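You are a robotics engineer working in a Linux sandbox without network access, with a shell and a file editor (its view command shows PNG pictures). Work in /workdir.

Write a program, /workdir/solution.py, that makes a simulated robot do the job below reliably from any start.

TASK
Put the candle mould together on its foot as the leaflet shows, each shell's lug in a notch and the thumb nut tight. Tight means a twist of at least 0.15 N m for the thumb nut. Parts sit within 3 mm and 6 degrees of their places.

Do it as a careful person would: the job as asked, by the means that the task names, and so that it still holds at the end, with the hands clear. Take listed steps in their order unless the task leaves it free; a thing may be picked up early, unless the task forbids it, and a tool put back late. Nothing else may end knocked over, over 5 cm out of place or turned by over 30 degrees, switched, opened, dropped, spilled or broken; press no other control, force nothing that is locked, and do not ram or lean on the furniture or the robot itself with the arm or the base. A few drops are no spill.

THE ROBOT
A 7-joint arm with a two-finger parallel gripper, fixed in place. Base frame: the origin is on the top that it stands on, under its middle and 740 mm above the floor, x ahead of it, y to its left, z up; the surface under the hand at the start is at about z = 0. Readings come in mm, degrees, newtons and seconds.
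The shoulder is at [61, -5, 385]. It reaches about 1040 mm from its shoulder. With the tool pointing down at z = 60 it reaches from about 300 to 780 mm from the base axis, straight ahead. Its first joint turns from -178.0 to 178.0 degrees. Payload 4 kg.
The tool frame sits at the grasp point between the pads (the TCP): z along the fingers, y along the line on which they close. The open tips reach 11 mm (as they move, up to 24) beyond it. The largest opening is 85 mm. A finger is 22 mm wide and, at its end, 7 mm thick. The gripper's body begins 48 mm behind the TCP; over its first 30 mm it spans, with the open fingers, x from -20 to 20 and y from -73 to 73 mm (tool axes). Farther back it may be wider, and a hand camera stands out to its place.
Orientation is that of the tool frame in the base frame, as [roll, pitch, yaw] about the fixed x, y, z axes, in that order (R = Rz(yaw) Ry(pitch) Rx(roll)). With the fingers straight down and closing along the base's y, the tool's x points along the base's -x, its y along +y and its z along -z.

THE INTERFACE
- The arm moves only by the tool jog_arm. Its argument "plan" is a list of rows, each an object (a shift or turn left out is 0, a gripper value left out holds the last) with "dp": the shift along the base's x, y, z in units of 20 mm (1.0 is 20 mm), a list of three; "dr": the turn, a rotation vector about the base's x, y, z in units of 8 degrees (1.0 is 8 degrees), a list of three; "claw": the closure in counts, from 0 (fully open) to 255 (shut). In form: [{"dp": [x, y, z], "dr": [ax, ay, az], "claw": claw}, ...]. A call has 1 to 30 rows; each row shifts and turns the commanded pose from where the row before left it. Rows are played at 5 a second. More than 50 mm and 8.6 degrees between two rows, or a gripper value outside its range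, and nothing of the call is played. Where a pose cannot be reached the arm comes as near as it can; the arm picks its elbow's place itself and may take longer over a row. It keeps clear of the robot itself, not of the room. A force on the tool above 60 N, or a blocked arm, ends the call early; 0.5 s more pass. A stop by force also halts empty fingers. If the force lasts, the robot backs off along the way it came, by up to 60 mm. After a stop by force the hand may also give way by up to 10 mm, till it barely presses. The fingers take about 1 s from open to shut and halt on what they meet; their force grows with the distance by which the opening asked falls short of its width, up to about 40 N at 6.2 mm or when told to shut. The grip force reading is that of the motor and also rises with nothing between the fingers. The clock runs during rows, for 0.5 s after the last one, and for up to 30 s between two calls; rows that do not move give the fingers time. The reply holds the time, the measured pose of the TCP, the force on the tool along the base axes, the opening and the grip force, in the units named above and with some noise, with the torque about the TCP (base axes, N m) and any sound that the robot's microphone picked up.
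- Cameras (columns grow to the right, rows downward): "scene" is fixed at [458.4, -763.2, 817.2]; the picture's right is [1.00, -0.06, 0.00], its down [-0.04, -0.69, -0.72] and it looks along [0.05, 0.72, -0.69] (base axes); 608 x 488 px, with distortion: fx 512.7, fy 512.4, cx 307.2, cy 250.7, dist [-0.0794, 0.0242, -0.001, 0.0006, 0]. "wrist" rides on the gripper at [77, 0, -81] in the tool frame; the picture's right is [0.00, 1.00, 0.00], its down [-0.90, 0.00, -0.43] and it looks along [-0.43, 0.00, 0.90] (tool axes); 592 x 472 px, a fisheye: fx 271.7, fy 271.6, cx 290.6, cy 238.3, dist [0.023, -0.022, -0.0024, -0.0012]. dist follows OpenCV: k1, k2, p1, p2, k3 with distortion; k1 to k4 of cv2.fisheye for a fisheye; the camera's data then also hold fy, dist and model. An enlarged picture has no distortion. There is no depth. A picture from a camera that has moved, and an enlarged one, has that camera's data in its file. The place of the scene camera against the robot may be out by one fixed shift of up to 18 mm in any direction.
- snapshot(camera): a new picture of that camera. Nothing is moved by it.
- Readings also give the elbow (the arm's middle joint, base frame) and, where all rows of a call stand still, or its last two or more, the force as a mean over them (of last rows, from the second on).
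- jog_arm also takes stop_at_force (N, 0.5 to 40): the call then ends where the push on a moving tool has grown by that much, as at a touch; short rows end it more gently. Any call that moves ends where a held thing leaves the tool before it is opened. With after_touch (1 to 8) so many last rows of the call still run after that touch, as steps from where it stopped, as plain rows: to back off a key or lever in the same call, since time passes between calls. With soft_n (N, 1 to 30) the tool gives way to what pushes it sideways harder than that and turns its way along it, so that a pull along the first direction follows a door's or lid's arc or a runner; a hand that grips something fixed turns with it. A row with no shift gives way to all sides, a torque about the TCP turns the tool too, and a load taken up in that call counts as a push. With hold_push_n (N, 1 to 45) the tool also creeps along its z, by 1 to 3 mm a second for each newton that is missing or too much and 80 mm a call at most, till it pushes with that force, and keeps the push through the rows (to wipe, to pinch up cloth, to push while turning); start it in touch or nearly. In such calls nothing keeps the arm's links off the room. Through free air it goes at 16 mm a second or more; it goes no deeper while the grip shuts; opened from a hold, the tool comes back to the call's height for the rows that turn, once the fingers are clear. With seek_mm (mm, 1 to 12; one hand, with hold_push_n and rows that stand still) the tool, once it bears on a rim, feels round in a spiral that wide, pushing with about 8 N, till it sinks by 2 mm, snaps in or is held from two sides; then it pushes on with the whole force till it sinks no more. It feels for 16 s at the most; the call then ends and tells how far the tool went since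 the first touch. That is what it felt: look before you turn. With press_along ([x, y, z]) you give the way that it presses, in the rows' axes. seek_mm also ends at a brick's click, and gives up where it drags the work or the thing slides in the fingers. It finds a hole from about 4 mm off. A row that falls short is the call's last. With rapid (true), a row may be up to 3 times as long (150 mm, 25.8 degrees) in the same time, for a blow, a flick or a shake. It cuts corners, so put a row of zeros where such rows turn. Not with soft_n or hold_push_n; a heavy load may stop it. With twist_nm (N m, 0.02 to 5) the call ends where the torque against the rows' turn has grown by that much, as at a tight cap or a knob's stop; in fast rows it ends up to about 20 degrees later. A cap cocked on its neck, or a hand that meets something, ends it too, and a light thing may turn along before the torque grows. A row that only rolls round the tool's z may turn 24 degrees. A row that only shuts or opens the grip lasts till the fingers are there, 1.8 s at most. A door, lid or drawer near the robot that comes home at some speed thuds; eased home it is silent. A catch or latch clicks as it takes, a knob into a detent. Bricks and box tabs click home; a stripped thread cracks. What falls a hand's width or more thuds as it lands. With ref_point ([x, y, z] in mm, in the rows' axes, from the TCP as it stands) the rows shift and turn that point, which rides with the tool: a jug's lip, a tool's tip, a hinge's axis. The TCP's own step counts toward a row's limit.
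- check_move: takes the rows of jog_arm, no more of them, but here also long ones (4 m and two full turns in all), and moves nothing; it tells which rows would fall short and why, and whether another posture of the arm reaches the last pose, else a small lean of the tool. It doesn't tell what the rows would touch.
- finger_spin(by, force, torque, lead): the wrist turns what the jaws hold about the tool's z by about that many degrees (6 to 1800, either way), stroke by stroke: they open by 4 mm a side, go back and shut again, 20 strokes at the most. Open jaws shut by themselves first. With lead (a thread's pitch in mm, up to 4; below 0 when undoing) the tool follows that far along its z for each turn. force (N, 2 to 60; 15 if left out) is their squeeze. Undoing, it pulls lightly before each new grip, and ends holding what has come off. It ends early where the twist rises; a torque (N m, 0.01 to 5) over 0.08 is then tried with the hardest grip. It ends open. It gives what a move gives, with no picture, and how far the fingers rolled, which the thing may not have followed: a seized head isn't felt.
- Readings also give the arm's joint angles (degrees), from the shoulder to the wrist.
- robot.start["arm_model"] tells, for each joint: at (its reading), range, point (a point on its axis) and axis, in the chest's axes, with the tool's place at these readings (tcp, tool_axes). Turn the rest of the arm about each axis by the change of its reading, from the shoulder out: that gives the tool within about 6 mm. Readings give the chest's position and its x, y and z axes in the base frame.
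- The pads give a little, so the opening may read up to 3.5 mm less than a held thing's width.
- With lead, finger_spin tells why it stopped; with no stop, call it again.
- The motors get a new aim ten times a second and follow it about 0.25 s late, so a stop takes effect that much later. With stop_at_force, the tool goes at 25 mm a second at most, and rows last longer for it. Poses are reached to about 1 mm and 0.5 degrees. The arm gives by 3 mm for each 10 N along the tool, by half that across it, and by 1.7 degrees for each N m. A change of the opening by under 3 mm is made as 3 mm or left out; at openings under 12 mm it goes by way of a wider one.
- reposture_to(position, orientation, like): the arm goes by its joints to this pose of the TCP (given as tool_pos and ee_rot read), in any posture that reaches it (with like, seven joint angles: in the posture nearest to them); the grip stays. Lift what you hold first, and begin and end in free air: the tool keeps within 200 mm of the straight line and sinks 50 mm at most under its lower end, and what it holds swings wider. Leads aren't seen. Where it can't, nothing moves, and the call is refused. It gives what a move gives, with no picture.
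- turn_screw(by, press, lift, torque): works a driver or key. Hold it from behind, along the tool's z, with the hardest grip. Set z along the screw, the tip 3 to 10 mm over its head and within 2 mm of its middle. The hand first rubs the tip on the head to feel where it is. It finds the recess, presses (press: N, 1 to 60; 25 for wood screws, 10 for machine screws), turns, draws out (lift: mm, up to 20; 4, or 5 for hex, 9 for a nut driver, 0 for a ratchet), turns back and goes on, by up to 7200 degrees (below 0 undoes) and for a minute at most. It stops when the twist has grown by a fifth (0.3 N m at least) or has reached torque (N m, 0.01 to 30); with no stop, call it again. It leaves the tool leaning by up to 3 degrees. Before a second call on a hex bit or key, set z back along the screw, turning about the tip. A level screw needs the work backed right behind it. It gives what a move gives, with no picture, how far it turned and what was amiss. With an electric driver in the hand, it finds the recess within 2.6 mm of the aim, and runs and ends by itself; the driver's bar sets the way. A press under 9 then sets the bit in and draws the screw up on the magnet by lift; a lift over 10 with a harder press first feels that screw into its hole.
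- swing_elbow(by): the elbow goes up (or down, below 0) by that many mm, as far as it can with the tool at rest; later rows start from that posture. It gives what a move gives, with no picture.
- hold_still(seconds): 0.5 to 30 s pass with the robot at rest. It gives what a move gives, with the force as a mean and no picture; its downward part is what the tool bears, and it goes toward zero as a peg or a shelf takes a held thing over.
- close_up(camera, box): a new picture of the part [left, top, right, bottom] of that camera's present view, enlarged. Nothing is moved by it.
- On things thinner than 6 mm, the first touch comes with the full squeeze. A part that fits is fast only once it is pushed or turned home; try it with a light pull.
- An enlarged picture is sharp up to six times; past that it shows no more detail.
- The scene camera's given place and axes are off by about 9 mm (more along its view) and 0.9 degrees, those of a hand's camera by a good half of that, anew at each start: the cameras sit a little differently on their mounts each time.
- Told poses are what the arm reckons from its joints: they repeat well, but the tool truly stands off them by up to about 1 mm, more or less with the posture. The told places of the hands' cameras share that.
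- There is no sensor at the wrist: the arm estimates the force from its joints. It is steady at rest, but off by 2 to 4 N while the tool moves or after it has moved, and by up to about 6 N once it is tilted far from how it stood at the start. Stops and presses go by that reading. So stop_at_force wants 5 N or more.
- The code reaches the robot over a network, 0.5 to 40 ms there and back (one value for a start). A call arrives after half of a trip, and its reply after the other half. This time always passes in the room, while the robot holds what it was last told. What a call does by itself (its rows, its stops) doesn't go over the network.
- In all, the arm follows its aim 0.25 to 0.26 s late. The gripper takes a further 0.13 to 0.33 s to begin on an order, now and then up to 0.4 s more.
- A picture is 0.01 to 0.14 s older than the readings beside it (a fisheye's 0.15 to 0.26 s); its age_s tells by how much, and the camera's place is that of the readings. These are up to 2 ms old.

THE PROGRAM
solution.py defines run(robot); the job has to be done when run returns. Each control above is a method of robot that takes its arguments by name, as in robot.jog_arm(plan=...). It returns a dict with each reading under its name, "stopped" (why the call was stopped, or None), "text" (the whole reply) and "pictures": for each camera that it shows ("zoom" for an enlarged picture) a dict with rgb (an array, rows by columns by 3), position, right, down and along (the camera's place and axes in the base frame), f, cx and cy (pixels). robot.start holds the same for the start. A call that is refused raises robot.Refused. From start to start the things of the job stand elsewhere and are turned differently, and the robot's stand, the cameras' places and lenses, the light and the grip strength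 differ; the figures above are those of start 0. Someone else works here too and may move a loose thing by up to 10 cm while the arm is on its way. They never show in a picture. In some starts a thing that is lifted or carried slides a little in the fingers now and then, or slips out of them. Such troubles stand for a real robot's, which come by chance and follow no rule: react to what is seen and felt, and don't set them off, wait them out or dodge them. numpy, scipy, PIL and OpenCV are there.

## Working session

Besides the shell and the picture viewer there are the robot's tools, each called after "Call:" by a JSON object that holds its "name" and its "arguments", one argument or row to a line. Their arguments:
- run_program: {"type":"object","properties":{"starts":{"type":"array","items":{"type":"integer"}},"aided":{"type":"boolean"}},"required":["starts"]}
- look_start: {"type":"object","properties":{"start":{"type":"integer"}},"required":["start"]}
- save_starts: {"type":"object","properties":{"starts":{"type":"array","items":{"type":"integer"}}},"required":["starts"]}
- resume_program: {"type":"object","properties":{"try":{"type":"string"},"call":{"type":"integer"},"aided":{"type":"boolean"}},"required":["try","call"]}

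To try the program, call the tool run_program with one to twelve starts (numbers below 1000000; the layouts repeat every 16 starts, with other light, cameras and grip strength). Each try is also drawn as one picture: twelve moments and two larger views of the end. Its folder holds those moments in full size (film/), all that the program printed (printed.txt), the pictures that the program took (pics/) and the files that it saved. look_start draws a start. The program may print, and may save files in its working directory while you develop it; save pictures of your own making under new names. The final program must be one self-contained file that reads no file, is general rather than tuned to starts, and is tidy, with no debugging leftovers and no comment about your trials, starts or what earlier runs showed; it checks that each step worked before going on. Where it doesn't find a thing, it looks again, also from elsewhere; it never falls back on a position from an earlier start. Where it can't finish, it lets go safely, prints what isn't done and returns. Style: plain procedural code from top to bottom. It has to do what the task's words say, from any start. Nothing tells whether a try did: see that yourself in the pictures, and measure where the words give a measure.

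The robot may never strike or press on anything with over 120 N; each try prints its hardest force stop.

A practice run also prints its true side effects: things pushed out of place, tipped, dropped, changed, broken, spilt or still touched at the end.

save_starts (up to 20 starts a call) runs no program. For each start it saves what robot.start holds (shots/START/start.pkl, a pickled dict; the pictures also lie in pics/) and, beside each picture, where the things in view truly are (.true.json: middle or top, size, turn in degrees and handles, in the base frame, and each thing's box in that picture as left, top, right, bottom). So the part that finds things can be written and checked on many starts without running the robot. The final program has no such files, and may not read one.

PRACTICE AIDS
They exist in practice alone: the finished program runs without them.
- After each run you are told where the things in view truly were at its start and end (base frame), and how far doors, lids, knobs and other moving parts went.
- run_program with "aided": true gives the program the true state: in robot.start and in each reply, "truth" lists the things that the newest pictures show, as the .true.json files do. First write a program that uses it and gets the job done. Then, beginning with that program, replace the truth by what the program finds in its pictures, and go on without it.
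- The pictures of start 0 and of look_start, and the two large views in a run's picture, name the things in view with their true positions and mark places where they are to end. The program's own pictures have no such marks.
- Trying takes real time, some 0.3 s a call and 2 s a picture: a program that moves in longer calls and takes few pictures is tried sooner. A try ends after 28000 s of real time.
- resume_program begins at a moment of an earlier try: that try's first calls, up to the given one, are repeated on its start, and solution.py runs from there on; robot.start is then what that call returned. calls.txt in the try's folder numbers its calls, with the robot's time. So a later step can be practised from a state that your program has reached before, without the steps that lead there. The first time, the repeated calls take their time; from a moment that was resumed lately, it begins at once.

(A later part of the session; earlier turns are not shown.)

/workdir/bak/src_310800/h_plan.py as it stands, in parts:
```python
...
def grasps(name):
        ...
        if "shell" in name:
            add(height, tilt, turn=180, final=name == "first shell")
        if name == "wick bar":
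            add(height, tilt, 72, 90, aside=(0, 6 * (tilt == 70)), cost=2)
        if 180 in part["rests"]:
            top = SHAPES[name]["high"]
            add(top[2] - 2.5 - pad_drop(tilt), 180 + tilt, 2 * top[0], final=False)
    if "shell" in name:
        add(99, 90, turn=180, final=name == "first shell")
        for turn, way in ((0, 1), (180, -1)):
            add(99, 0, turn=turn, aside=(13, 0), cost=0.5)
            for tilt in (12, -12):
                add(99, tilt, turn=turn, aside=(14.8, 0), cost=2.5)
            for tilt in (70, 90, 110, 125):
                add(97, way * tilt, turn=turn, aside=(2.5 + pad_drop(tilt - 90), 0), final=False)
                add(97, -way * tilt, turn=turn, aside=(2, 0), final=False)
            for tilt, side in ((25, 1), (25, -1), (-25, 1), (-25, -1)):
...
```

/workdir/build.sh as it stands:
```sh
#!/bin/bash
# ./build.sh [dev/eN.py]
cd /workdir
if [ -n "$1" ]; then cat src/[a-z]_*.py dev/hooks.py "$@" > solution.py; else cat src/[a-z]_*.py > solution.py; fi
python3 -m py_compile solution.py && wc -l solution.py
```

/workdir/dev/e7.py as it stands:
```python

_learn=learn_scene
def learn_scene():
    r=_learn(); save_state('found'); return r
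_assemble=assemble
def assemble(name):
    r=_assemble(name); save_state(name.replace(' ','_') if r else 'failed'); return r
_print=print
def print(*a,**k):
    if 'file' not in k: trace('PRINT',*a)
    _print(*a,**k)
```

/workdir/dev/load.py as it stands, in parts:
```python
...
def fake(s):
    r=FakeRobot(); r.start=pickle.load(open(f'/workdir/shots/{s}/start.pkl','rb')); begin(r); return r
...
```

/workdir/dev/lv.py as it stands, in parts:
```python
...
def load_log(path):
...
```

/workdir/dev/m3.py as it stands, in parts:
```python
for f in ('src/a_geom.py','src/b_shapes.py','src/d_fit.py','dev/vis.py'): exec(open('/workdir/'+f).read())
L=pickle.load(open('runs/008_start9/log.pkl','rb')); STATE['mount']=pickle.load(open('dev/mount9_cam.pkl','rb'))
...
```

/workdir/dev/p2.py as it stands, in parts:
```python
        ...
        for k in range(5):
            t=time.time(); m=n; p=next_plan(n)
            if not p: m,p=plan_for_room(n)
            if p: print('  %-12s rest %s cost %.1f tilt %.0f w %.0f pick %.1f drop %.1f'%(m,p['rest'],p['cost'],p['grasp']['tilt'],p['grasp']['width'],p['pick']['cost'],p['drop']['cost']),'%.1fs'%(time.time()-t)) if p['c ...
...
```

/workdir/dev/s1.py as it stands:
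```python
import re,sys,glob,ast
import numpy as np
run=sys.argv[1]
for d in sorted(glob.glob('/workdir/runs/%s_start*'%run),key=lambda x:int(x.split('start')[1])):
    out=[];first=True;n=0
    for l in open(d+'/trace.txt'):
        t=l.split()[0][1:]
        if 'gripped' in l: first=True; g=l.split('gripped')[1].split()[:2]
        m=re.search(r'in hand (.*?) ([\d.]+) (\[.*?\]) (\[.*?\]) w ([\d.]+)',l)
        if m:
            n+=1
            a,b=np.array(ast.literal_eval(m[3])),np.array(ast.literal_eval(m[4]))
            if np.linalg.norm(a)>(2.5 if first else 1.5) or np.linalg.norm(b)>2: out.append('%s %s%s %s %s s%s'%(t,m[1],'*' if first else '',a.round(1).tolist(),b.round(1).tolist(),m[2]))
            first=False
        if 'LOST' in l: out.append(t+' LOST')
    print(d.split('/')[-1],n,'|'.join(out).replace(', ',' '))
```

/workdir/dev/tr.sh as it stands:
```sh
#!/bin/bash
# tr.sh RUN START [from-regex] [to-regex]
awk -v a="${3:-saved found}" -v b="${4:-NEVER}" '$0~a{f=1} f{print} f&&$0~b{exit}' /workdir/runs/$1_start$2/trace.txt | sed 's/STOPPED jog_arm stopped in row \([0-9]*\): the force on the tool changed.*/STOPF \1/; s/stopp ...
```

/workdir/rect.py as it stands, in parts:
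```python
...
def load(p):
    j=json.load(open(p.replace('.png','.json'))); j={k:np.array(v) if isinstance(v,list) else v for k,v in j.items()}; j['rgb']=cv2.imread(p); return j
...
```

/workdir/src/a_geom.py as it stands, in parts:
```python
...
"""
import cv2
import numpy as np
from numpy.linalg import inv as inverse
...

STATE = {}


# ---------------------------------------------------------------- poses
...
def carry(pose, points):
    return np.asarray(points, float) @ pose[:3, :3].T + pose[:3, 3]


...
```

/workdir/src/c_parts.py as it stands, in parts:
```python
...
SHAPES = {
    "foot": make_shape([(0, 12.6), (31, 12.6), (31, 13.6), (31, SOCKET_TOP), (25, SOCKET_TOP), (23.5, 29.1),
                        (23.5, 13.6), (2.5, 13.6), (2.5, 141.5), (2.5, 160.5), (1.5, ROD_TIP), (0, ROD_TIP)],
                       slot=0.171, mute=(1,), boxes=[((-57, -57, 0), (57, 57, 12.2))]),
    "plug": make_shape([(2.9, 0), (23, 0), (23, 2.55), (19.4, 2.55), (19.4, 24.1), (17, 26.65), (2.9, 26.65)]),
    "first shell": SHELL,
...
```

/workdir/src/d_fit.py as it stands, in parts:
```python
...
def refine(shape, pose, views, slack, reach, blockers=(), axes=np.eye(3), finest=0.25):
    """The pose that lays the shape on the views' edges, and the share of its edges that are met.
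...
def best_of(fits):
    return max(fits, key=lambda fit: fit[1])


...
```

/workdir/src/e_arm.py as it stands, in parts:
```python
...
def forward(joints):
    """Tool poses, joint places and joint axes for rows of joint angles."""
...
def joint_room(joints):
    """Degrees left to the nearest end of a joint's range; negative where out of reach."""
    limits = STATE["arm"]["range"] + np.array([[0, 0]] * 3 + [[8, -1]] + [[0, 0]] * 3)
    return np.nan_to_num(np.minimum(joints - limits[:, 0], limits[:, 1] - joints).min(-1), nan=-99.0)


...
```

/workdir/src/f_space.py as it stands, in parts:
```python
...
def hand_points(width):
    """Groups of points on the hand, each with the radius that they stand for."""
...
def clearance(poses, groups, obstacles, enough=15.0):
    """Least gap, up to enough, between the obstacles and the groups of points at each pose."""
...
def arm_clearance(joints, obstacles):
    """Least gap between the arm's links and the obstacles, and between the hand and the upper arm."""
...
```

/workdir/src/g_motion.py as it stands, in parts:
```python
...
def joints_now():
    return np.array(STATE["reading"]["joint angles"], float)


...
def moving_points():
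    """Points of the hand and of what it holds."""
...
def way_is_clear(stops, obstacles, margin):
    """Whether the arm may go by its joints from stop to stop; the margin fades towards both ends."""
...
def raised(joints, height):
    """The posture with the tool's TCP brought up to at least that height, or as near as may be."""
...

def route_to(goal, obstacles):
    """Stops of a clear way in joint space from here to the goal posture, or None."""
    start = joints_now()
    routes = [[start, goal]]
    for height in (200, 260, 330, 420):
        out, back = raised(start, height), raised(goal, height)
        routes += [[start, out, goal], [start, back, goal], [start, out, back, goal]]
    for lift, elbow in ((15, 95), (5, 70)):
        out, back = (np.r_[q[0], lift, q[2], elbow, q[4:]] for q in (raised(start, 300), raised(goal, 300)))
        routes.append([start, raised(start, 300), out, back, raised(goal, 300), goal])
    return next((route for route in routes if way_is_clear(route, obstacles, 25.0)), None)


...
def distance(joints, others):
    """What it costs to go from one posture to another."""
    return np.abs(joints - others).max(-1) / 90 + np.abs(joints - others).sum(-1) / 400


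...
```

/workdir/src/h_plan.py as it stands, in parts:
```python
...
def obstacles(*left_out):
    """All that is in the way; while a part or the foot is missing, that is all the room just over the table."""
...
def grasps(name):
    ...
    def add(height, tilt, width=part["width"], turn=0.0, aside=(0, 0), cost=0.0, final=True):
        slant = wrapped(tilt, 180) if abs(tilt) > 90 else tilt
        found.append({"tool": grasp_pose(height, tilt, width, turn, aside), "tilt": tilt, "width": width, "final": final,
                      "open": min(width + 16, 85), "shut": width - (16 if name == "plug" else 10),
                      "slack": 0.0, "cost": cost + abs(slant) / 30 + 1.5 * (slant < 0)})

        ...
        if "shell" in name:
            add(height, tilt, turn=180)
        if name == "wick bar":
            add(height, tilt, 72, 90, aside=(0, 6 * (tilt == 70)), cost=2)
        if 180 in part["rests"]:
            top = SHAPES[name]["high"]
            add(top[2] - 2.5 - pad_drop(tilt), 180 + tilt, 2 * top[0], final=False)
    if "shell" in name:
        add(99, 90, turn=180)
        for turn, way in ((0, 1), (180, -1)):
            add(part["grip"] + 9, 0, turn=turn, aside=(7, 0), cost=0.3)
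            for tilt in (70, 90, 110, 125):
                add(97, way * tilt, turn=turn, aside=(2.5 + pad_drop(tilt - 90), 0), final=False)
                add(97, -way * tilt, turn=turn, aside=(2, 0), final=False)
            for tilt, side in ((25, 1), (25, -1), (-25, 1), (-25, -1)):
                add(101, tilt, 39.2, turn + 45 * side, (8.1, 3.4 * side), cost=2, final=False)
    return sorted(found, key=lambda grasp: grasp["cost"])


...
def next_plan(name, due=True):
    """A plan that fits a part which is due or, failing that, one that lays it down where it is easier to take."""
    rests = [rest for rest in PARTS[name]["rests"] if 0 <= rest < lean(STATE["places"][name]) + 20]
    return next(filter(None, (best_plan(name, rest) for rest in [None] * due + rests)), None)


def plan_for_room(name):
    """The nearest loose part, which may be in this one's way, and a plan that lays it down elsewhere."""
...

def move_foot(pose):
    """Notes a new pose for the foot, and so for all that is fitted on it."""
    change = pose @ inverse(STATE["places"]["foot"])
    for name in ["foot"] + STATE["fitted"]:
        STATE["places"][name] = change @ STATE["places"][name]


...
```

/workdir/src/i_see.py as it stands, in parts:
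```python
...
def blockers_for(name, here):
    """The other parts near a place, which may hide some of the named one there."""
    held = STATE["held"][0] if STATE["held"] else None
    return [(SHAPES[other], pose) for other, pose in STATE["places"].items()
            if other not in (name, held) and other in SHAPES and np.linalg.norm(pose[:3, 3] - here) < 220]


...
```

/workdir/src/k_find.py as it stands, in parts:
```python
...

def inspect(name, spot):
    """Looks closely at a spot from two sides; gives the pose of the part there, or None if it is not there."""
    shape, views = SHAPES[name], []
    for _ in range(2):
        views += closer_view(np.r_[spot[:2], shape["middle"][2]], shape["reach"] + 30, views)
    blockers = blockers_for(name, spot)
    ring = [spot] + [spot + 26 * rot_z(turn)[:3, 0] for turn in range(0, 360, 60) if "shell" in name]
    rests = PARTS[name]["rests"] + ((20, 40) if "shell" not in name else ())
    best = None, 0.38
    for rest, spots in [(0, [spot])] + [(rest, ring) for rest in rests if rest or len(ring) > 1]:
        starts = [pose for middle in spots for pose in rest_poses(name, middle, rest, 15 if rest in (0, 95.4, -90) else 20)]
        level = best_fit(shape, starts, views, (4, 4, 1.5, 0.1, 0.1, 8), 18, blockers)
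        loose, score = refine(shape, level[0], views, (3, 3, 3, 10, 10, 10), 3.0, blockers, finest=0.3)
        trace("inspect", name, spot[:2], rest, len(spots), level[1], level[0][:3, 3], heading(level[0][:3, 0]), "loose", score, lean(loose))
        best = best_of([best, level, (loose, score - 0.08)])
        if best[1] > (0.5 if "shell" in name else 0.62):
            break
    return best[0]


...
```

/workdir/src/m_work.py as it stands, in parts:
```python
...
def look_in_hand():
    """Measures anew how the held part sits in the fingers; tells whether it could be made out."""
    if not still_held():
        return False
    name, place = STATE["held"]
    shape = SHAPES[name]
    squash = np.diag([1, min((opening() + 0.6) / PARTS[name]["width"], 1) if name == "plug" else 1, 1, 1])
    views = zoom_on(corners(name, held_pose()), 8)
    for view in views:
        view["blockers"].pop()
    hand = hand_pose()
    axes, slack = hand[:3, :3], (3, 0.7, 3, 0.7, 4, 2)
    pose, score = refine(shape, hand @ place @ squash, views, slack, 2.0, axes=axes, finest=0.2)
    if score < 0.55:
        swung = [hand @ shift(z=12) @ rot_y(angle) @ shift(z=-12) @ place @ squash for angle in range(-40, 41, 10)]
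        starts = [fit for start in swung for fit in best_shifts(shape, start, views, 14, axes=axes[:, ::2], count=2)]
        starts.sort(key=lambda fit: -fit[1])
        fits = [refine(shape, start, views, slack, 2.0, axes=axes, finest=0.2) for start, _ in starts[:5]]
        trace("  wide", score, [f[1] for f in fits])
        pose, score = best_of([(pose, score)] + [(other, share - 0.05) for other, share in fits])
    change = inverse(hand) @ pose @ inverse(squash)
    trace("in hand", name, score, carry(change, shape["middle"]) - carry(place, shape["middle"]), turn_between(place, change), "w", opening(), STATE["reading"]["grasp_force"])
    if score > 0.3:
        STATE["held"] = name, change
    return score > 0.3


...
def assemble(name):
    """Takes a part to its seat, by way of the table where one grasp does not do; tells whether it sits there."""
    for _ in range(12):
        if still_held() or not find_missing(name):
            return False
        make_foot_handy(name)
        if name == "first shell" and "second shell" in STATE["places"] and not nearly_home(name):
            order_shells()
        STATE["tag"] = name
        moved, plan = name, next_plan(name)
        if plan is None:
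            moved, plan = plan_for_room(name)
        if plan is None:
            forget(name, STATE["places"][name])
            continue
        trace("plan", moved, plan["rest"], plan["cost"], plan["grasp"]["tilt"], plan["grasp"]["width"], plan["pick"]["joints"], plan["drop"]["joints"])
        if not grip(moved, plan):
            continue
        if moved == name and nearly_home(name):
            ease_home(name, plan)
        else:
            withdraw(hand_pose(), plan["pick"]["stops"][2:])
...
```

View /workdir/pics/v1.png

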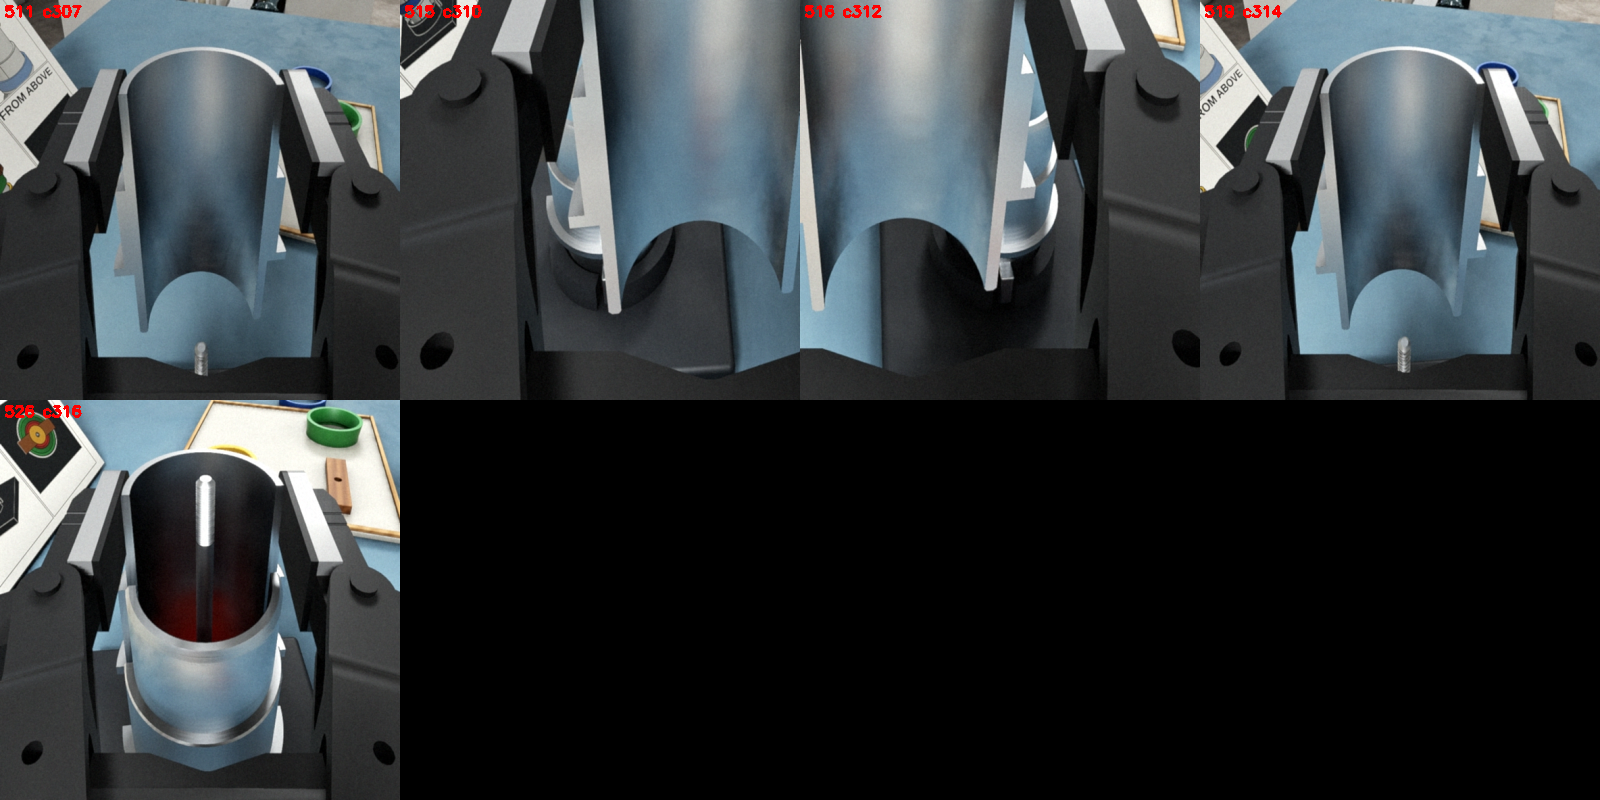

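```bash
cd /workdir; W=200 dev/tr.sh 021 8 "saved first_shell" "saved second_shell"; echo; for s in 0 2 6 7 8 11 12 15; do echo "== $s"; grep -h "pressed\|CHECK\|GAP\|nut from\|no route\|SLIDE" runs/021_start$s/trace.txt | sed 's/ cpu[0-9]*\]/]/; s/, / /g' | cut -c1-110 | awk '{printf "%s | ", $0} END{print ""}' | sed 's/\[[0-9]* c[0-9]*\] //g; s/CHECK //g; s/no route | \(no route | \)*/NR | /' | cut -c1-900; done
```

```text
[401 c235] saved first_shell
[401 c235] plan second shell 0 4.6 25 39.2 [24.6 59.09 0.0 59.63 21.74 43.03 -50.48] [59.18 42.06 0.0 99.69 40.83 38.46 -106.72]
[410 c240] part second shell [0.87] 0.87 [0.31 -0.3 0.5] [788.91 236.44 0.92] -56.88
[411 c242] part second shell [0.78] 0.78 [0.13 -0.15 -0.73] [789.04 236.3 0.19] -56.8
[415 c244]   feel [0.42 0.69 -0.2] [-1.1 -0.3 1.0]
[417 c245] gripped 29.0 0.1 [-0.5 0.3 0.9]
[418 c246] PRINT The second shell is not where it was seen.
[438 c257] second shell spots [[[788.0 224.0] 1.7400000095367432] [[344.0 -316.0] 1.0099999904632568] [[148.0 -140.0] 0.949999988079071] [[244.0 -104.0] 0.9200000166893005]]
[450 c264] inspect second shell [788.0 224.0] 0 1 0.68 [793.18 241.48 0.19] -83.22 loose 0.68 0.06
[450 c264] plan second shell 0 4.21 25 39.2 [9.38 59.49 0.0 58.87 -23.75 45.16 56.83] [28.11 45.57 0.0 91.26 -36.8 43.39 104.11]
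[459 c269] part second shell [0.91] 0.91 [0.1 0.26 0.47] [793.27 241.74 0.65] -83.33
[461 c271] part second shell [0.67] 0.74 [0.03 -0.05 0.56] [793.31 241.7 1.22] -81.52
[464 c273]   feel [-0.11 0.13 0.11] [-0.9 -0.6 1.2]
[466 c274] gripped 29.0 0.2 [-0.7 -0.7 1.2]
[467 c275] PRINT The second shell is not where it was seen.
[486 c286] second shell spots [[[788.0 228.0] 1.7799999713897705] [[340.0 -352.0] 0.9700000286102295] [[152.0 -128.0] 0.9599999785423279] [[252.0 -92.0] 0.9200000166893005]]
[499 c293] inspect second shell [788.0 228.0] 0 1 0.65 [787.69 242.15 0.4] -52.52 loose 0.65 0.14
[499 c293] plan second shell None 9.78 45 45.9 [38.92 81.2 0.0 19.07 45.25 83.76 -98.28] [-11.94 48.25 0.0 70.73 137.68 -82.19 -56.56]
[509 c298] part second shell [0.83] 0.84 [-0.41 -0.79 -0.3] [787.28 241.36 0.09] -52.82
[511 c300] part second shell [0.76] 0.84 [0.09 -0.06 -0.2] [787.36 241.3 -0.11] -52.86
[515 c302]   feel [-0.61 0.15 -0.55] [-0.2 0.2 2.5]
[516 c303] gripped 45.9 20.1 [-0.9 -0.1 3.9]
[519 c306] in hand second shell 0.77 [-0.04 0.16 0.06] [0.4 -0.29 0.03] w 45.9 20.5
[519 c307] STOPPED reposture_to it found no way there; nothing moved
[534 c314] foot [0.63] [0.96 0.43 0.77] 97.44 tip [549.31 199.28 164.11]
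[537 c316] in hand second shell 0.85 [-0.19 -0.05 0.15] [0.15 -0.09 -0.19] w 45.9 20.2
[543 c317]   feel [0.43 0.35 1.61] [-2.5 -1.0 0.6]
[543 c318] in hand second shell 0.8 [0.03 0.03 -0.02] [-0.03 0.02 -0.0] w 45.9 20.6
[544 c319]   feel [-0.53 -0.31 -0.46] [-1.0 -0.6 1.2]
[550 c324]   feel [-0.57 0.17 -0.06] [-1.7 -1.2 0.4]
[552 c325] STOPF 9
[556 c327] STOPF 5
[556 c327]   feel [-0.07 0.35 7.04] [-1.3 -1.4 -0.4] SF
[567 c334] CHECK second shell 0.62 [0.58 0.35 -1.54] lean 0.66 yaw 0.23
[567 c334] saved second_shell

== 0
pressed -0.84 | plug 0.72 [-0.55 0.9 0.41] lean 0.26 yaw 0.0 | first shell 0.66 [-0.09 0.0 1.73] lean 0.24 yaw -0.31 | second shell 0.68 [0.71 -0.29 -0.62] lean 0.21 yaw -0.57 | blue band 0.89 [-0.19 0.37 0.11] lean 0.38 yaw -0.0 | yellow band 0.91 [-0.18 0.6 0.64] lean 0.23 yaw -0.0 | collar 0.77 [0.93 -1.22 -0.63] lean 0.16 yaw -0.0 | wick bar 0.83 [-0.64 0.5 -0.99] lean 0.49 yaw 0.09 | thumb nut 0.81 [-0.28 0.11 0.28] lean 0.13 yaw 0.0 | nut from above 0.73 [-0.53 0.22 0.01] [0.6 19.8 -1.1 126.4 0.8 33.5 -0.5] | GAP 0.87 0.75 4.9 [-1.56 -2.19 -1.16] -0.17 | 
== 2
pressed -0.5 | plug 0.74 [0.46 0.42 0.85] lean 0.23 yaw -0.0 | first shell 0.69 [-1.31 -0.5 -0.77] lean 0.27 yaw -0.38 | second shell 0.66 [1.56 0.88 -1.31] lean 0.33 yaw 0.11 | blue band 0.89 [1.66 0.53 -0.79] lean 0.05 yaw -0.01 | yellow band 0.89 [-0.35 -0.06 -0.24] lean 0.22 yaw -0.0 | collar 0.82 [0.3 -0.13 -0.85] lean 0.04 yaw 0.0 | wick bar 0.85 [0.36 0.57 -0.78] lean 0.69 yaw 0.06 | thumb nut 0.76 [-0.2 -0.05 0.13] lean 0.66 yaw -0.0 | nut from above 0.73 [0.25 1.02 -0.02] [5.6 15.1 -0.3 134.6 0.1 30.2 -8.1] | GAP 0.81 0.78 4.21 [-0.23 0.98 -1.45] 0.89 | 
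== 6
pressed 0.35 | plug 0.75 [1.46 -0.11 1.01] lean 0.21 yaw 0.0 | first shell 0.67 [0.11 0.24 -0.1] lean 0.14 yaw 0.91 | second shell 0.61 [0.62 -0.44 -0.47] lean 0.55 yaw 0.13 | blue band 0.79 [0.72 -0.2 -0.78] lean 0.38 yaw -0.0 | yellow band 0.85 [-0.54 -0.08 0.09] lean 0.18 yaw 0.0 | collar 0.82 [-0.04 -0.25 0.24] lean 0.03 yaw 0.0 | wick bar 0.9 [-0.93 0.3 0.16] lean 0.6 yaw -0.07 | 
== 7
pressed -1.18 | plug 0.79 [0.44 -0.06 -0.02] lean 0.07 yaw 0.0 | first shell 0.73 [-0.39 0.1 0.13] lean 0.09 yaw -0.5 | second shell 0.58 [-1.72 -0.09 2.4] lean 0.13 yaw 0.1 | NR | 
== 8
pressed -1.07 | plug 0.7 [-0.77 -0.45 0.42] lean 0.15 yaw -0.0 | first shell 0.62 [0.11 0.29 -0.04] lean 0.14 yaw 0.21 | second shell 0.62 [0.58 0.35 -1.54] lean 0.66 yaw 0.23 | blue band 0.88 [0.65 0.33 -0.18] lean 0.09 yaw 0.0 | yellow band 0.87 [0.95 -0.2 -0.68] lean 0.29 yaw 0.0 | collar 0.82 [-0.17 -0.15 -0.23] lean 0.15 yaw 0.0 | wick bar 0.89 [1.46 -0.08 -0.64] lean 0.25 yaw 0.06 | thumb nut 0.78 [-0.34 0.44 0.2] lean 0.46 yaw 0.0 | nut from above 0.74 [-0.09 -0.07 0.0] [21.1 40.6 -1.7 85.4 1.4 54.1 -0.7] | GAP 0.91 0.77 4.54 [1.64 1.52 -0.91] 0.25 | 
== 11
pressed -0.94 | plug 0.78 [-0.3 -0.96 -0.39] lean 0.25 yaw 0.0 | first shell 0.71 [0.83 0.69 1.66] lean 0.13 yaw 0.18 | second shell 0.63 [0.46 -0.31 0.32] lean 0.37 yaw 0.75 | blue band 0.89 [0.67 -0.65 1.1] lean 0.05 yaw 0.0 | yellow band 0.92 [-0.3 -0.62 -0.06] lean 0.1 yaw 0.0 | collar 0.81 [0.19 0.2 -0.19] lean 0.06 yaw -0.0 | wick bar 0.89 [0.0 0.18 -0.26] lean 0.87 yaw -0.08 | thumb nut 0.74 [-0.49 0.2 0.03] lean 0.44 yaw 0.0 | nut from above 0.75 [0.19 -0.18 0.0] [-11.1 13.8 -1.0 136.6 0.5 29.6 -5.7] | GAP 0.91 0.67 4.68 [1.64 -2.19 -1.43] -0.13 | 
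== 12
pressed -1.69 | plug 0.85 [-0.52 0.65 -0.21] lean 0.16 yaw 0.0 | first shell 0.69 [0.1 0.14 -0.28] lean 0.28 yaw 0.09 | second shell 0.68 [0.85 -0.05 -0.24] lean 0.33 yaw -1.06 | blue band 0.89 [-0.39 -0.01 -0.28] lean 0.25 yaw 0.0 | yellow band 0.92 [-0.15 -0.31 0.57] lean 0.22 yaw 0.0 | collar 0.83 [0.43 -0.07 0.53] lean 0.1 yaw 0.0 | wick bar 0.89 [-0.07 1.26 -0.95] lean 0.74 yaw -0.32 | thumb nut 0.81 [-0.53 -0.3 1.77] lean 0.37 yaw -0.0 | nut from above 0.62 [-1.4 0.35 0.05] [-6.8 21.3 1.3 124.1 -1.3 34.7 -2.8] | GAP 0.93 0.75 5.39 [1.23 1.69 0.51] -0.28 | 
== 15
pressed -0.86 | plug 0.73 [-0.19 0.79 1.63] lean 0.3 yaw 0.0 | first shell 0.59 [-0.37 -1.01 -0.24] lean 0.29 yaw 0.03 | second shell 0.58 [0.64 0.38 -0.44] lean 0.45 yaw -0.04 | blue band 0.88 [0.97 0.21 0.97] lean 0.18 yaw 0.0 | yellow band 0.89 [0.0 0.03 0.61] lean 0.24 yaw -0.0 | collar 0.76 [-0.05 0.62 0.4] lean 0.17 yaw -0.0 | wick bar 0.74 [-2.09 -0.37 0.9] lean 1.53 yaw 0.16 | thumb nut 0.76 [-0.46 0.4 0.12] lean 0.54 yaw -0.0 | nut from above 0.79 [0.63 -0.12 -0.01] [-15.6 27.2 1.7 112.0 -1.2 40.8 6.9] | GAP 0.78 0.72 4.61 [-0.16 -0.51 -0.47] 0.17 | 
```

```bash
cd /workdir; python3 - <<'E'
import re
def sub(f,a,b):
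    s=open(f).read(); assert s.count(a)==1,(f,a,s.count(a)); open(f,'w').write(s.replace(a,b))
sub('src/g_motion.py','''def route_to(goal, obstacles):
    """Stops of a clear way in joint space from here to the goal posture, or None."""
    start = joints_now()
    routes = [[start, goal]]
    for height in (200, 260, 330, 420):
        out, back = raised(start, height), raised(goal, height)
        routes += [[start, out, goal], [start, back, goal], [start, out, back, goal]]
    for lift, elbow in ((15, 95), (5, 70)):
        out, back = (np.r_[q[0], lift, q[2], elbow, q[4:]] for q in (raised(start, 300), raised(goal, 300)))
        routes.append([start, raised(start, 300), out, back, raised(goal, 300), goal])
    return next((route for route in routes if way_is_clear(route, obstacles, 25.0)), None)
''','''def ways_out(end, obstacles):
    """A few clear ways from a posture to others, picked at random, that are high over the table."""
    found = []
    for first in (end, raised(end, 230)):
        stops = raised(first, 330) + DICE.normal(0, 25, (400, 7))
        poses = forward(stops)[0]
        stops = stops[(joint_room(stops) > 5) & (poses[:, 2, 3] > 320) & (arm_clearance(stops, obstacles) > 20)
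                      & (clearance(poses, moving_points(), obstacles, 30.0) >= 30)]
        ways = ([end, first, stop] for stop in stops[np.argsort(distance(stops, end))[:30]])
        found += islice((way for way in ways if way_is_clear(way, obstacles, 25.0)), 4)
    return found


def routes_between(start, goal, obstacles):
    """Ways in joint space that are worth a check, the plainest first."""
    yield [start, goal]
    for height in (200, 260, 330, 420):
        out, back = raised(start, height), raised(goal, height)
        yield from ([start, out, goal], [start, back, goal], [start, out, back, goal])
    routes = [out + back[::-1] for out, back in product(ways_out(start, obstacles), ways_out(goal, obstacles))]
    yield from sorted(routes, key=lambda route: distance(route[2], route[3]))


def route_to(goal, obstacles):
    """Stops of a clear way in joint space from here to the goal posture, or None."""
    routes = routes_between(joints_now(), goal, obstacles)
    return next((route for route in routes if way_is_clear(route, obstacles, 25.0)), None)
''')
sub('src/a_geom.py','''import cv2
import numpy as np''','''from itertools import islice, product

import cv2
import numpy as np''')
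sub('src/a_geom.py','STATE = {}\n','STATE = {}\nDICE = np.random.default_rng(0)\n')
sub('src/h_plan.py','add(99, 90, turn=180)','add(99, 90, turn=180, final=name == "first shell")')
sub('src/h_plan.py','''            for tilt, side in ((25, 1), (25, -1), (-25, 1), (-25, -1)):
                add(101, tilt, 39.2, turn + 45 * side, (8.1, 3.4 * side), cost=2, final=False)''',
'''            for tilt, side in product((25, 45, 60, -25), (1, -1)):
                add(100, tilt, 44.7, turn + 18 * side, (3.5, 0.6 * side), cost=3, final=False)''')
sub('src/k_find.py','''        best = best_of([best, level, (loose, score - 0.08)])
''','''        fits = [level, (loose, score - 0.08)]
        best = best_of([best] + [(pose, share - 0.08 * max(sunk(name, pose) - 2, 0)) for pose, share in fits])
''')
sub('src/k_find.py','''def inspect(name, spot):''','''def sunk(name, pose):
    """How far a part in that pose would reach into the table."""
    return STATE["level"] - carry(pose, SHAPES[name]["edges"][:, :3])[:, 2].min()


def inspect(name, spot):''')
sub('src/m_work.py','''    axes, slack = hand[:3, :3], (3, 0.7, 3, 0.7, 4, 2)
    pose, score = refine(shape, hand @ place @ squash, views, slack, 2.0, axes=axes, finest=0.2)''','''    axes, slack, blockers = hand[:3, :3], (3, 0.7, 3, 0.7, 4, 2), blockers_for(name, hand[:3, 3])
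    pose, score = refine(shape, hand @ place @ squash, views, slack, 2.0, blockers, axes, 0.2)''')
sub('src/m_work.py','''fits = [refine(shape, start, views, slack, 2.0, axes=axes, finest=0.2) for start, _ in starts[:5]]''','''fits = [refine(shape, start, views, slack, 2.0, blockers, axes, 0.2) for start, _ in starts[:5]]''')
E
cat > dev/q3.py <<'E'
exec(open('/workdir/dev/load.py').read())
rng=np.random.default_rng(1)
for s in map(int,sys.argv[2:]):
    run=sys.argv[1]; fake(s); d='/workdir/runs/%s_start%d'%(run,s)
    STATE.update(pickle.load(open(d+'/state_second_shell.pkl','rb')))
    L=[e for e in load_log(d) if e['tag']!='survey']; obs=obstacles()
    Q=np.array([e['q'] for e in L]); Q=Q[clearance(forward(Q)[0],hand_points(76),obs)>3]
    pairs=[(Q[i],Q[j]) for i,j in rng.integers(0,len(Q),(120,2))]
    if s==7: pairs.insert(0,(np.array(L[-1]['q']),np.array([-83.69,57.34,0.0,87.91,154.34,-75.25,-20.32])))
    out=[];T=[]
    for a,b in pairs:
        STATE['reading']={'joint angles':a,'gripper_width':76.4}
        t=time.time(); r=route_to(b,obs); T.append(time.time()-t); out.append(0 if r is None else len(r))
        if r is None: print('  none',a,b,forward(a)[0][0,:3,3],forward(b)[0][0,:3,3],arm_clearance(np.array([a,b]),obs))
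    print(s,out[0],np.bincount(out),'tmax %.1f'%max(T))
E
python3 dev/q3.py 021 7 0 15 6
```

```text
7 6 [ 0  0 85 23 12  0  1] tmax 0.4
0 2 [ 0  0 72 22 26] tmax 0.2
15 2 [ 0  0 63 33 24] tmax 0.1
  none [  60.    88.2   68.9  100.3    0.3   82.7 -110.9] [-29.   59.8  -4.7 122.4 116.3 -40.1   0.4] [333.06 -89.33 270.36] [377.87  67.53  63.99] [77.54 58.7 ]
  none [-72.5  52.1   1.8 101.3 142.5 -79.  -16.9] [  61.7   88.3   69.6  101.5    0.    81.2 -110.5] [ 313.79 -221.05  196.61] [333.41 -87.73 271.73] [55.71 77.54]
6 2 [ 2  0 60 30 23  0  5] tmax 0.8
```

```bash
cd /workdir; python3 - <<'E'
def sub(f,a,b):
    s=open(f).read(); assert s.count(a)==1,(f,a,s.count(a)); open(f,'w').write(s.replace(a,b))
sub('src/g_motion.py','''    found = []
    for first in (end, raised(end, 230)):
        stops = raised(first, 330) + DICE.normal(0, 25, (400, 7))
''','''    found, plain = [], np.r_[end[0], 20, 0, 95, end[4:]]
    for first, middle in product((end, raised(end, 230)), (raised(end, 330), plain)):
        stops = middle + DICE.normal(0, 25, (400, 7))
''')
sub('src/g_motion.py','''stops[np.argsort(distance(stops, end))[:30]])
        found += islice((way for way in ways if way_is_clear(way, obstacles, 25.0)), 4)''','''stops[np.argsort(distance(stops, middle))[:30]])
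        found += islice((way for way in ways if way_is_clear(way, obstacles, 25.0)), 3)''')
E
python3 dev/q3.py 021 7 6 2 8 11 12
```

```text
7 6 [ 0  0 85 23 12  0  1] tmax 0.6
6 2 [ 0  0 70 29 12  0  9] tmax 0.8
2 4 [ 0  0 87 18 14  0  1] tmax 0.8
8 2 [ 0  0 67 35 18] tmax 0.1
11 2 [ 0  0 84 20 16] tmax 0.1
12 2 [ 0  0 69 33 18] tmax 0.1
```

```bash
cd /workdir; python3 - <<'E'
def sub(f,a,b):
    s=open(f).read(); assert s.count(a)==1,(f,a,s.count(a)); open(f,'w').write(s.replace(a,b))
sub('src/h_plan.py','''def move_foot(pose):''','''def plan_for(name):
    """The part to move next for this one's sake, and the plan; if nothing else will do, the hand may brush cloth."""
    for margin in (4.0, -4.0, -14.0):
        for cloth in STATE["clutter"]:
            cloth["margin"] = margin
        plan = next_plan(name)
        moved, plan = (name, plan) if plan else plan_for_room(name)
        if plan or not STATE["clutter"]:
            break
    return moved, plan


def move_foot(pose):''')
sub('src/m_work.py','''        moved, plan = name, next_plan(name)
        if plan is None:
            moved, plan = plan_for_room(name)
        if plan is None:
''','''        moved, plan = plan_for(name)
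        if plan is None:
''')
sub('dev/p2.py','''m=n; p=next_plan(n)
            if not p: m,p=plan_for_room(n)''','''m,p=plan_for(n)''')
E
(python3 dev/p2.py 0 1 2 3 4 5 6 7 > /tmp/p2a.txt 2>&1 &) ; python3 dev/p2.py 8 9 10 11 12 13 14 15 > /tmp/p2b.txt 2>&1; sleep 20; cat /tmp/p2a.txt /tmp/p2b.txt | grep -v total | cut -c1-100
```

```text
start 0 []
  plug         rest None cost 8.5 tilt 45 w 39 pick 1.2 drop 2.2 1.4s
start 1 []
  blue band    rest None cost 8.1 tilt 45 w 60 pick 0.4 drop 2.0 1.3s
  wick bar     rest None cost 8.0 tilt -15 w 18 pick 0.0 drop 2.0 1.3s
start 2 []
  plug         rest None cost 7.7 tilt 45 w 39 pick 0.0 drop 2.2 1.4s
  blue band    rest None cost 7.9 tilt 45 w 60 pick 0.0 drop 1.9 1.3s
  wick bar     rest None cost 8.5 tilt 15 w 18 pick 1.2 drop 2.6 1.3s
  thumb nut    rest 0 cost 4.4 tilt 30 w 27 pick 1.4 drop 0.0 0.8s
start 3 []
  blue band    rest None cost 7.6 tilt 45 w 60 pick 0.0 drop 1.9 1.4s
  wick bar     rest None cost 9.0 tilt 64 w 18 pick 0.0 drop 3.2 1.5s
  thumb nut    rest 0 cost 5.1 tilt 30 w 27 pick 2.3 drop 0.0 1.8s
start 4 []
  blue band    rest None cost 8.4 tilt 45 w 60 pick 1.2 drop 3.1 1.4s
start 5 []
  blue band    rest None cost 7.6 tilt 45 w 60 pick 1.3 drop 3.1 1.4s
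  yellow band  rest None cost 10.4 tilt 58 w 56 pick 2.9 drop 1.7 1.1s
  wick bar     rest None cost 8.5 tilt -35 w 18 pick 0.0 drop 2.0 1.6s
  thumb nut    rest None cost 15.7 tilt 0 w 27 pick 5.9 drop 6.7 0.2s
start 6 []
  plug         rest None cost 7.9 tilt 45 w 39 pick 1.2 drop 3.4 1.6s
  blue band    rest None cost 7.9 tilt 58 w 60 pick 0.0 drop 1.9 1.2s
  wick bar     rest None cost 8.3 tilt 45 w 18 pick 0.7 drop 2.4 1.5s
  thumb nut    rest 0 cost 5.7 tilt 30 w 27 pick 2.0 drop 0.0 2.5s
  thumb nut    rest None cost 8.2 tilt 0 w 27 pick 2.1 drop 3.7 0.2s
start 7 []
  plug         rest None cost 10.6 tilt 45 w 39 pick 1.8 drop 3.3 0.9s
  second shell rest None cost 8.4 tilt -35 w 46 pick 2.0 drop 0.6 1.3s
  blue band    rest None cost 8.8 tilt 45 w 60 pick 1.2 drop 3.1 1.1s
  yellow band  rest None cost 14.9 tilt 58 w 56 pick 6.8 drop 1.7 0.5s
  wick bar     rest None cost 11.0 tilt 45 w 72 pick 3.4 drop 2.0 0.8s
  thumb nut    rest None cost 10.1 tilt 0 w 27 pick 4.6 drop 3.9 0.1s
start 8 []
  second shell rest 0 cost 7.8 tilt 25 w 45 pick 0.0 drop 0.0 1.7s
  thumb nut    rest 0 cost 3.1 tilt 15 w 27 pick 0.0 drop 0.0 0.4s
start 9 []
  thumb nut    rest 0 cost 4.9 tilt 30 w 27 pick 0.7 drop 0.0 1.1s
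start 10 []
  plug         rest None cost 8.1 tilt 45 w 39 pick 0.6 drop 2.2 1.4s
start 11 []
  second shell rest 95.4 cost 6.1 tilt -125 w 46 pick 1.2 drop 0.0 1.8s
  second shell rest 0 cost 11.3 tilt 90 w 46 pick 3.8 drop 0.0 1.9s
  wick bar     rest None cost 12.7 tilt -35 w 72 pick 4.0 drop 0.8 0.6s
  thumb nut    rest None cost 7.9 tilt 0 w 27 pick 0.3 drop 6.0 0.2s
start 12 []
  blue band    rest None cost 11.0 tilt 45 w 60 pick 3.2 drop 1.9 1.0s
  wick bar     rest None cost 10.6 tilt -35 w 72 pick 2.1 drop 0.8 1.3s
start 13 []
  blue band    rest None cost 7.6 tilt 45 w 60 pick 0.0 drop 1.9 1.3s
  wick bar     rest None cost 8.8 tilt -35 w 18 pick 0.0 drop 2.0 2.0s
start 14 []
  second shell rest None cost 9.0 tilt 0 w 46 pick 0.0 drop 5.3 1.2s
  blue band    rest None cost 8.5 tilt 45 w 60 pick 0.9 drop 1.9 1.2s
  wick bar     rest None cost 8.7 tilt -15 w 18 pick 1.7 drop 2.0 1.2s
start 15 []
  second shell rest 0 cost 4.9 tilt -25 w 46 pick 0.0 drop 0.0 3.1s
  plug         rest None cost 8.2 tilt 45 w 39 pick 2.2 drop 3.1 0.8s
```

```bash
cd /workdir; ./build.sh dev/e7.py; ls -la --time-style=full-iso runs/021_start*/film.png | cut -c30-
```

```text
2249 solution.py
592 1970-01-01 00:00:00.000000000 +0000 runs/021_start0/film.png
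767 1970-01-01 00:00:00.000000000 +0000 runs/021_start11/film.png
925 1970-01-01 00:00:00.000000000 +0000 runs/021_start12/film.png
849 1970-01-01 00:00:00.000000000 +0000 runs/021_start15/film.png
918 1970-01-01 00:00:00.000000000 +0000 runs/021_start2/film.png
274 1970-01-01 00:00:00.000000000 +0000 runs/021_start6/film.png
420 1970-01-01 00:00:00.000000000 +0000 runs/021_start7/film.png
119 1970-01-01 00:00:00.000000000 +0000 runs/021_start8/film.png
```

Call:
{"name": "run_program", "arguments": {
  "starts": [101,104,109,110]
}}

```text
start 101: the simulator could not run this start; take another

start 104: the program ran to its end; ended at 1255 s after 601 calls; force stops 0; side effects: none; picture: runs/022_start104/film.png
truly, at the start (base frame, mm): mould foot middle [548.0, 199.0, 81.0], turned 97.0 degrees; seal plug middle [684.0, 283.0, 19.0], turned -31.0 degrees; mould shell middle [626.0, 330.0, 60.0], turned 12.0 degrees; mould shell middle [797.0, 224.0, 55.0], turned -57.0 degrees; wide blue band middle [329.0, -131.0, 12.0], turned -135.0 degrees; narrow yellow band middle [400.0, -60.0, 12.0], turned -135.0 degrees; pouring collar middle [259.0, -201.0, 11.0], turned 180.0 degrees; wick bar middle [329.0, 11.0, 10.0], turned -135.0 degrees; thumb nut middle [737.0, 328.0, 13.0], turned -39.0 degrees; candle mould leaflet middle [683.0, -61.0, 133.0], turned -131.0 degrees; mould parts tray middle [329.0, -60.0, 5.0], turned -135.0 degrees
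truly, at the end (base frame, mm): mould foot middle [548.0, 199.0, 81.0], turned 97.0 degrees; mould shell middle [550.0, 184.0, 72.0], turned -82.0 degrees; mould shell middle [546.0, 214.0, 72.0], turned 98.0 degrees; wide blue band middle [549.0, 199.0, 63.0], turned -67.0 degrees; narrow yellow band middle [548.0, 200.0, 99.0], turned -97.0 degrees; pouring collar middle [548.0, 200.0, 130.0], turned -73.0 degrees; wick bar middle [549.0, 199.0, 145.0], turned -83.0 degrees; thumb nut middle [548.0, 199.0, 157.0], turned -87.0 degrees; candle mould leaflet middle [683.0, -61.0, 133.0], turned -131.0 degrees; mould parts tray middle [329.0, -60.0, 5.0], turned -135.0 degrees
The wick bar has left the fingers.
The mould is together and its nut is tight.

start 109: the program ran to its end; ended at 907 s after 450 calls; force stops 0; side effects: none; picture: runs/022_start109/film.png
truly, at the start (base frame, mm): mould foot middle [365.0, -89.0, 81.0], turned 162.0 degrees; seal plug middle [519.0, 192.0, 19.0], turned -146.0 degrees; mould shell middle [497.0, -42.0, 55.0], turned 93.0 degrees; mould shell middle [613.0, 65.0, 55.0], turned 136.0 degrees; wide blue band middle [54.0, -416.0, 7.0], turned 39.0 degrees; narrow yellow band middle [296.0, -257.0, 7.0], turned -38.0 degrees; pouring collar middle [117.0, -343.0, 16.0], turned -63.0 degrees; wick bar middle [117.0, -202.0, 10.0], turned -135.0 degrees; thumb nut middle [428.0, 10.0, 8.0], turned 172.0 degrees; candle mould leaflet middle [509.0, -271.0, 133.0], turned -134.0 degrees; mould parts tray middle [117.0, -272.0, 5.0], turned -135.0 degrees
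truly, at the end (base frame, mm): mould foot middle [365.0, -89.0, 81.0], turned 162.0 degrees; mould shell middle [379.0, -93.0, 72.0], turned -17.0 degrees; mould shell middle [351.0, -85.0, 72.0], turned 163.0 degrees; wide blue band middle [366.0, -90.0, 63.0], turned 82.0 degrees; narrow yellow band middle [365.0, -88.0, 99.0], turned 2.0 degrees; pouring collar middle [365.0, -90.0, 130.0], turned -81.0 degrees; wick bar middle [365.0, -89.0, 145.0], turned -18.0 degrees; thumb nut middle [365.0, -89.0, 157.0], turned 74.0 degrees; candle mould leaflet middle [509.0, -271.0, 133.0], turned -134.0 degrees; mould parts tray middle [117.0, -272.0, 5.0], turned -135.0 degrees
The mould is together and its nut is tight.

start 110: the program ran to its end; ended at 1052 s after 550 calls; force stops 0; side effects: none; picture: runs/022_start110/film.png
truly, at the start (base frame, mm): mould foot middle [334.0, -38.0, 81.0], turned 127.0 degrees; seal plug middle [482.0, 134.0, 19.0], turned 98.0 degrees; mould shell middle [709.0, 201.0, 55.0], turned 34.0 degrees; mould shell middle [358.0, 143.0, 55.0], turned 148.0 degrees; wide blue band middle [121.0, -321.0, 12.0], turned 135.0 degrees; narrow yellow band middle [336.0, -214.0, 7.0], turned -87.0 degrees; pouring collar middle [68.0, -254.0, 16.0], turned -129.0 degrees; wick bar middle [225.0, -349.0, 5.0], turned -168.0 degrees; thumb nut middle [588.0, 86.0, 13.0], turned 178.0 degrees; shell tray middle [549.0, 130.0, 7.0], turned -142.0 degrees; candle mould leaflet middle [560.0, -223.0, 133.0], turned -134.0 degrees
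truly, at the end (base frame, mm): mould foot middle [334.0, -38.0, 81.0], turned 127.0 degrees; mould shell middle [342.0, -50.0, 72.0], turned -54.0 degrees; mould shell middle [325.0, -26.0, 72.0], turned 126.0 degrees; wide blue band middle [334.0, -38.0, 63.0], turned -156.0 degrees; narrow yellow band middle [333.0, -38.0, 99.0], turned -79.0 degrees; pouring collar middle [334.0, -38.0, 130.0], turned -151.0 degrees; wick bar middle [334.0, -38.0, 145.0], turned 127.0 degrees; thumb nut middle [334.0, -38.0, 157.0], turned 114.0 degrees; candle mould leaflet middle [560.0, -223.0, 133.0], turned -134.0 degrees; mould parts tray middle [139.0, -246.0, 5.0], turned -129.0 degrees
The thumb nut has left the fingers.
The mould is together and its nut is tight.
```

```bash
cd /workdir; ls runs/022_start101 2>/dev/null; python3 dev/s1.py 022; for s in 104 109 110; do echo == $s; W=330 dev/tr.sh 022 $s "saved thumb_nut" | sed "s/'joint angles[^']*'//"; done
```

```text
022_start104 24 860 LOST
022_start109 21 317 first shell* [-0.4 -0.5 0.8] [-0.8 -2.3 -4.0] s0.64|329 first shell [0.0 -0.6 0.2] [-0.6 -0.7 -2.4] s0.68
022_start110 24 326 first shell [-2.1 0.8 0.5] [-0.9 -2.8 3.1] s0.79|496 yellow band* [2.2 -0.2 0.9] [0.0 4.4 -0.1] s0.88|603 wick bar [0.8 0.0 2.1] [-0.1 0.3 -0.0] s0.8|643 LOST
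== 104
[1030 c584] saved thumb_nut
[1039 c589] nut from above 0.78 [0.77 -0.55 -0.01] [22.1 40.5 -0.1 85.4 0.1 54.2 0.3]
[1041 c590]   feel [0.17 0.42 0.27] [2.1 0.2 1.2]
[1106 c591] ['tool_pos: [549.2 198.9 184.1]' 'ee_rot: [179.3 -0.5 -177.5]' 'mean force: [1.07 1.4 0.34]'  'fingers rolled: 920.0' 'strokes: 6']
[1167 c592] ['tool_pos: [548.8 199.0 183.5]' 'ee_rot: [179.3 -0.1 -177.9]' 'mean force: [1.65 -0.35 0.63]'  'fingers rolled: 720.0' 'strokes: 5']
[1222 c593] STOPPED finger_spin the twist at the wrist rose to the torque asked for
[1222 c593] ['tool_pos: [548.5 199.0 182.9]' 'ee_rot: [-179.9 0.7 -113.9]' 'mean force: [2.01 0.31 -0.59]'  'fingers rolled: 502.0' 'strokes: 5']
[1235 c594] STOPPED finger_spin the twist at the wrist rose to the torque asked for
[1235 c594] ['tool_pos: [548.5 199.1 182.9]' 'ee_rot: [-179.9 0.7 -119.6]' 'mean force: [-0.02 1.98 1.84]'  'fingers rolled: 2.0' 'strokes: 2']
[1248 c595] STOPPED finger_spin the twist at the wrist rose to the torque asked for
[1248 c595] ['tool_pos: [548.7 199.4 182.9]' 'ee_rot: [180.0 0.9 -131.6]' 'mean force: [1.36 -0.28 -0.24]'  'fingers rolled: 2.0' 'strokes: 2']
[1255 c601] GAP 0.81 0.76 0.15 [0.59 -0.99 -1.43] -0.05
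[1255 c601] PRINT The mould is together and its nut is tight.
== 109
[685 c433] saved thumb_nut
[690 c438] nut from above 0.76 [0.19 0.07 0.01] [-17.7 19.7 -1.4 126.6 0.9 33.4 -2.1]
[693 c439]   feel [0.52 0.05 -0.17] [-0.4 0.4 2.1]
[758 c440] ['tool_pos: [364.5 -89.4 183.8]' 'ee_rot: [179.6 0.1 112.4]' 'mean force: [-0.67 1.17 0.52]'  'fingers rolled: 950.0' 'strokes: 6']
[818 c441] ['tool_pos: [364.7 -89.3 183.5]' 'ee_rot: [-179.8 0.1 112.0]' 'mean force: [-0.58 0.06 -0.7]'  'fingers rolled: 720.0' 'strokes: 5']
[873 c442] STOPPED finger_spin the twist at the wrist rose to the torque asked for
[873 c442] ['tool_pos: [364.9 -89.2 183.1]' 'ee_rot: [-179.7 -0.4 -172.5]' 'mean force: [0.98 0.12 -0.33]'  'fingers rolled: 502.0' 'strokes: 5']
[886 c443] STOPPED finger_spin the twist at the wrist rose to the torque asked for
[886 c443] ['tool_pos: [364.9 -89.2 182.8]' 'ee_rot: [-179.7 -0.4 -174.4]' 'mean force: [0.08 0.0 1.0]'  'fingers rolled: 2.0' 'strokes: 2']
[898 c444] STOPPED finger_spin the twist at the wrist rose to the torque asked for
[898 c444] ['tool_pos: [365.3 -89.2 182.6]' 'ee_rot: [-179.7 -0.4 179.2]' 'mean force: [-0.65 0.3 0.68]'  'fingers rolled: 1.0' 'strokes: 2']
[907 c450] GAP 0.77 0.77 -0.23 [0.33 -1.09 -1.01] -0.33
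[907 c450] PRINT The mould is together and its nut is tight.
== 110
[827 c533] saved thumb_nut
[834 c538] nut from above 0.67 [-0.91 0.01 0.04] [-8.0 16.2 0.3 133.4 -0.3 30.3 1.4]
[837 c539]   feel [-0.17 0.53 -0.05] [1.2 -2.9 0.9]
[903 c540] ['tool_pos: [333.7 -38.4 182.4]' 'ee_rot: [179.4 -0.4 112.5]' 'mean force: [-0.98 -2.34 0.63]'  'fingers rolled: 960.0' 'strokes: 6']
[963 c541] ['tool_pos: [333.9 -39.1 180.6]' 'ee_rot: [179.2 -0.1 111.9]' 'mean force: [1.38 -1.56 0.35]'  'fingers rolled: 720.0' 'strokes: 5']
[1017 c542] STOPPED finger_spin the twist at the wrist rose to the torque asked for
[1017 c542] ['tool_pos: [333.9 -38.2 178.9]' 'ee_rot: [-179.6 0.8 -148.5]' 'mean force: [0.5 -1.16 0.24]'  'fingers rolled: 476.0' 'strokes: 5']
[1030 c543] STOPPED finger_spin the twist at the wrist rose to the torque asked for
[1030 c543] ['tool_pos: [334.2 -38.2 179.0]' 'ee_rot: [-179.8 0.8 -161.2]' 'mean force: [1.8 -2.6 1.94]'  'fingers rolled: 2.0' 'strokes: 2']
[1043 c544] STOPPED finger_spin the twist at the wrist rose to the torque asked for
[1043 c544] ['tool_pos: [334.5 -38.4 178.9]' 'ee_rot: [-179.9 0.9 -170.7]' 'mean force: [-0.6 -0.79 1.27]'  'fingers rolled: 2.0' 'strokes: 2']
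[1052 c550] GAP 0.89 0.76 0.07 [1.84 -1.05 0.72] -0.27
[1052 c550] PRINT The mould is together and its nut is tight.
```

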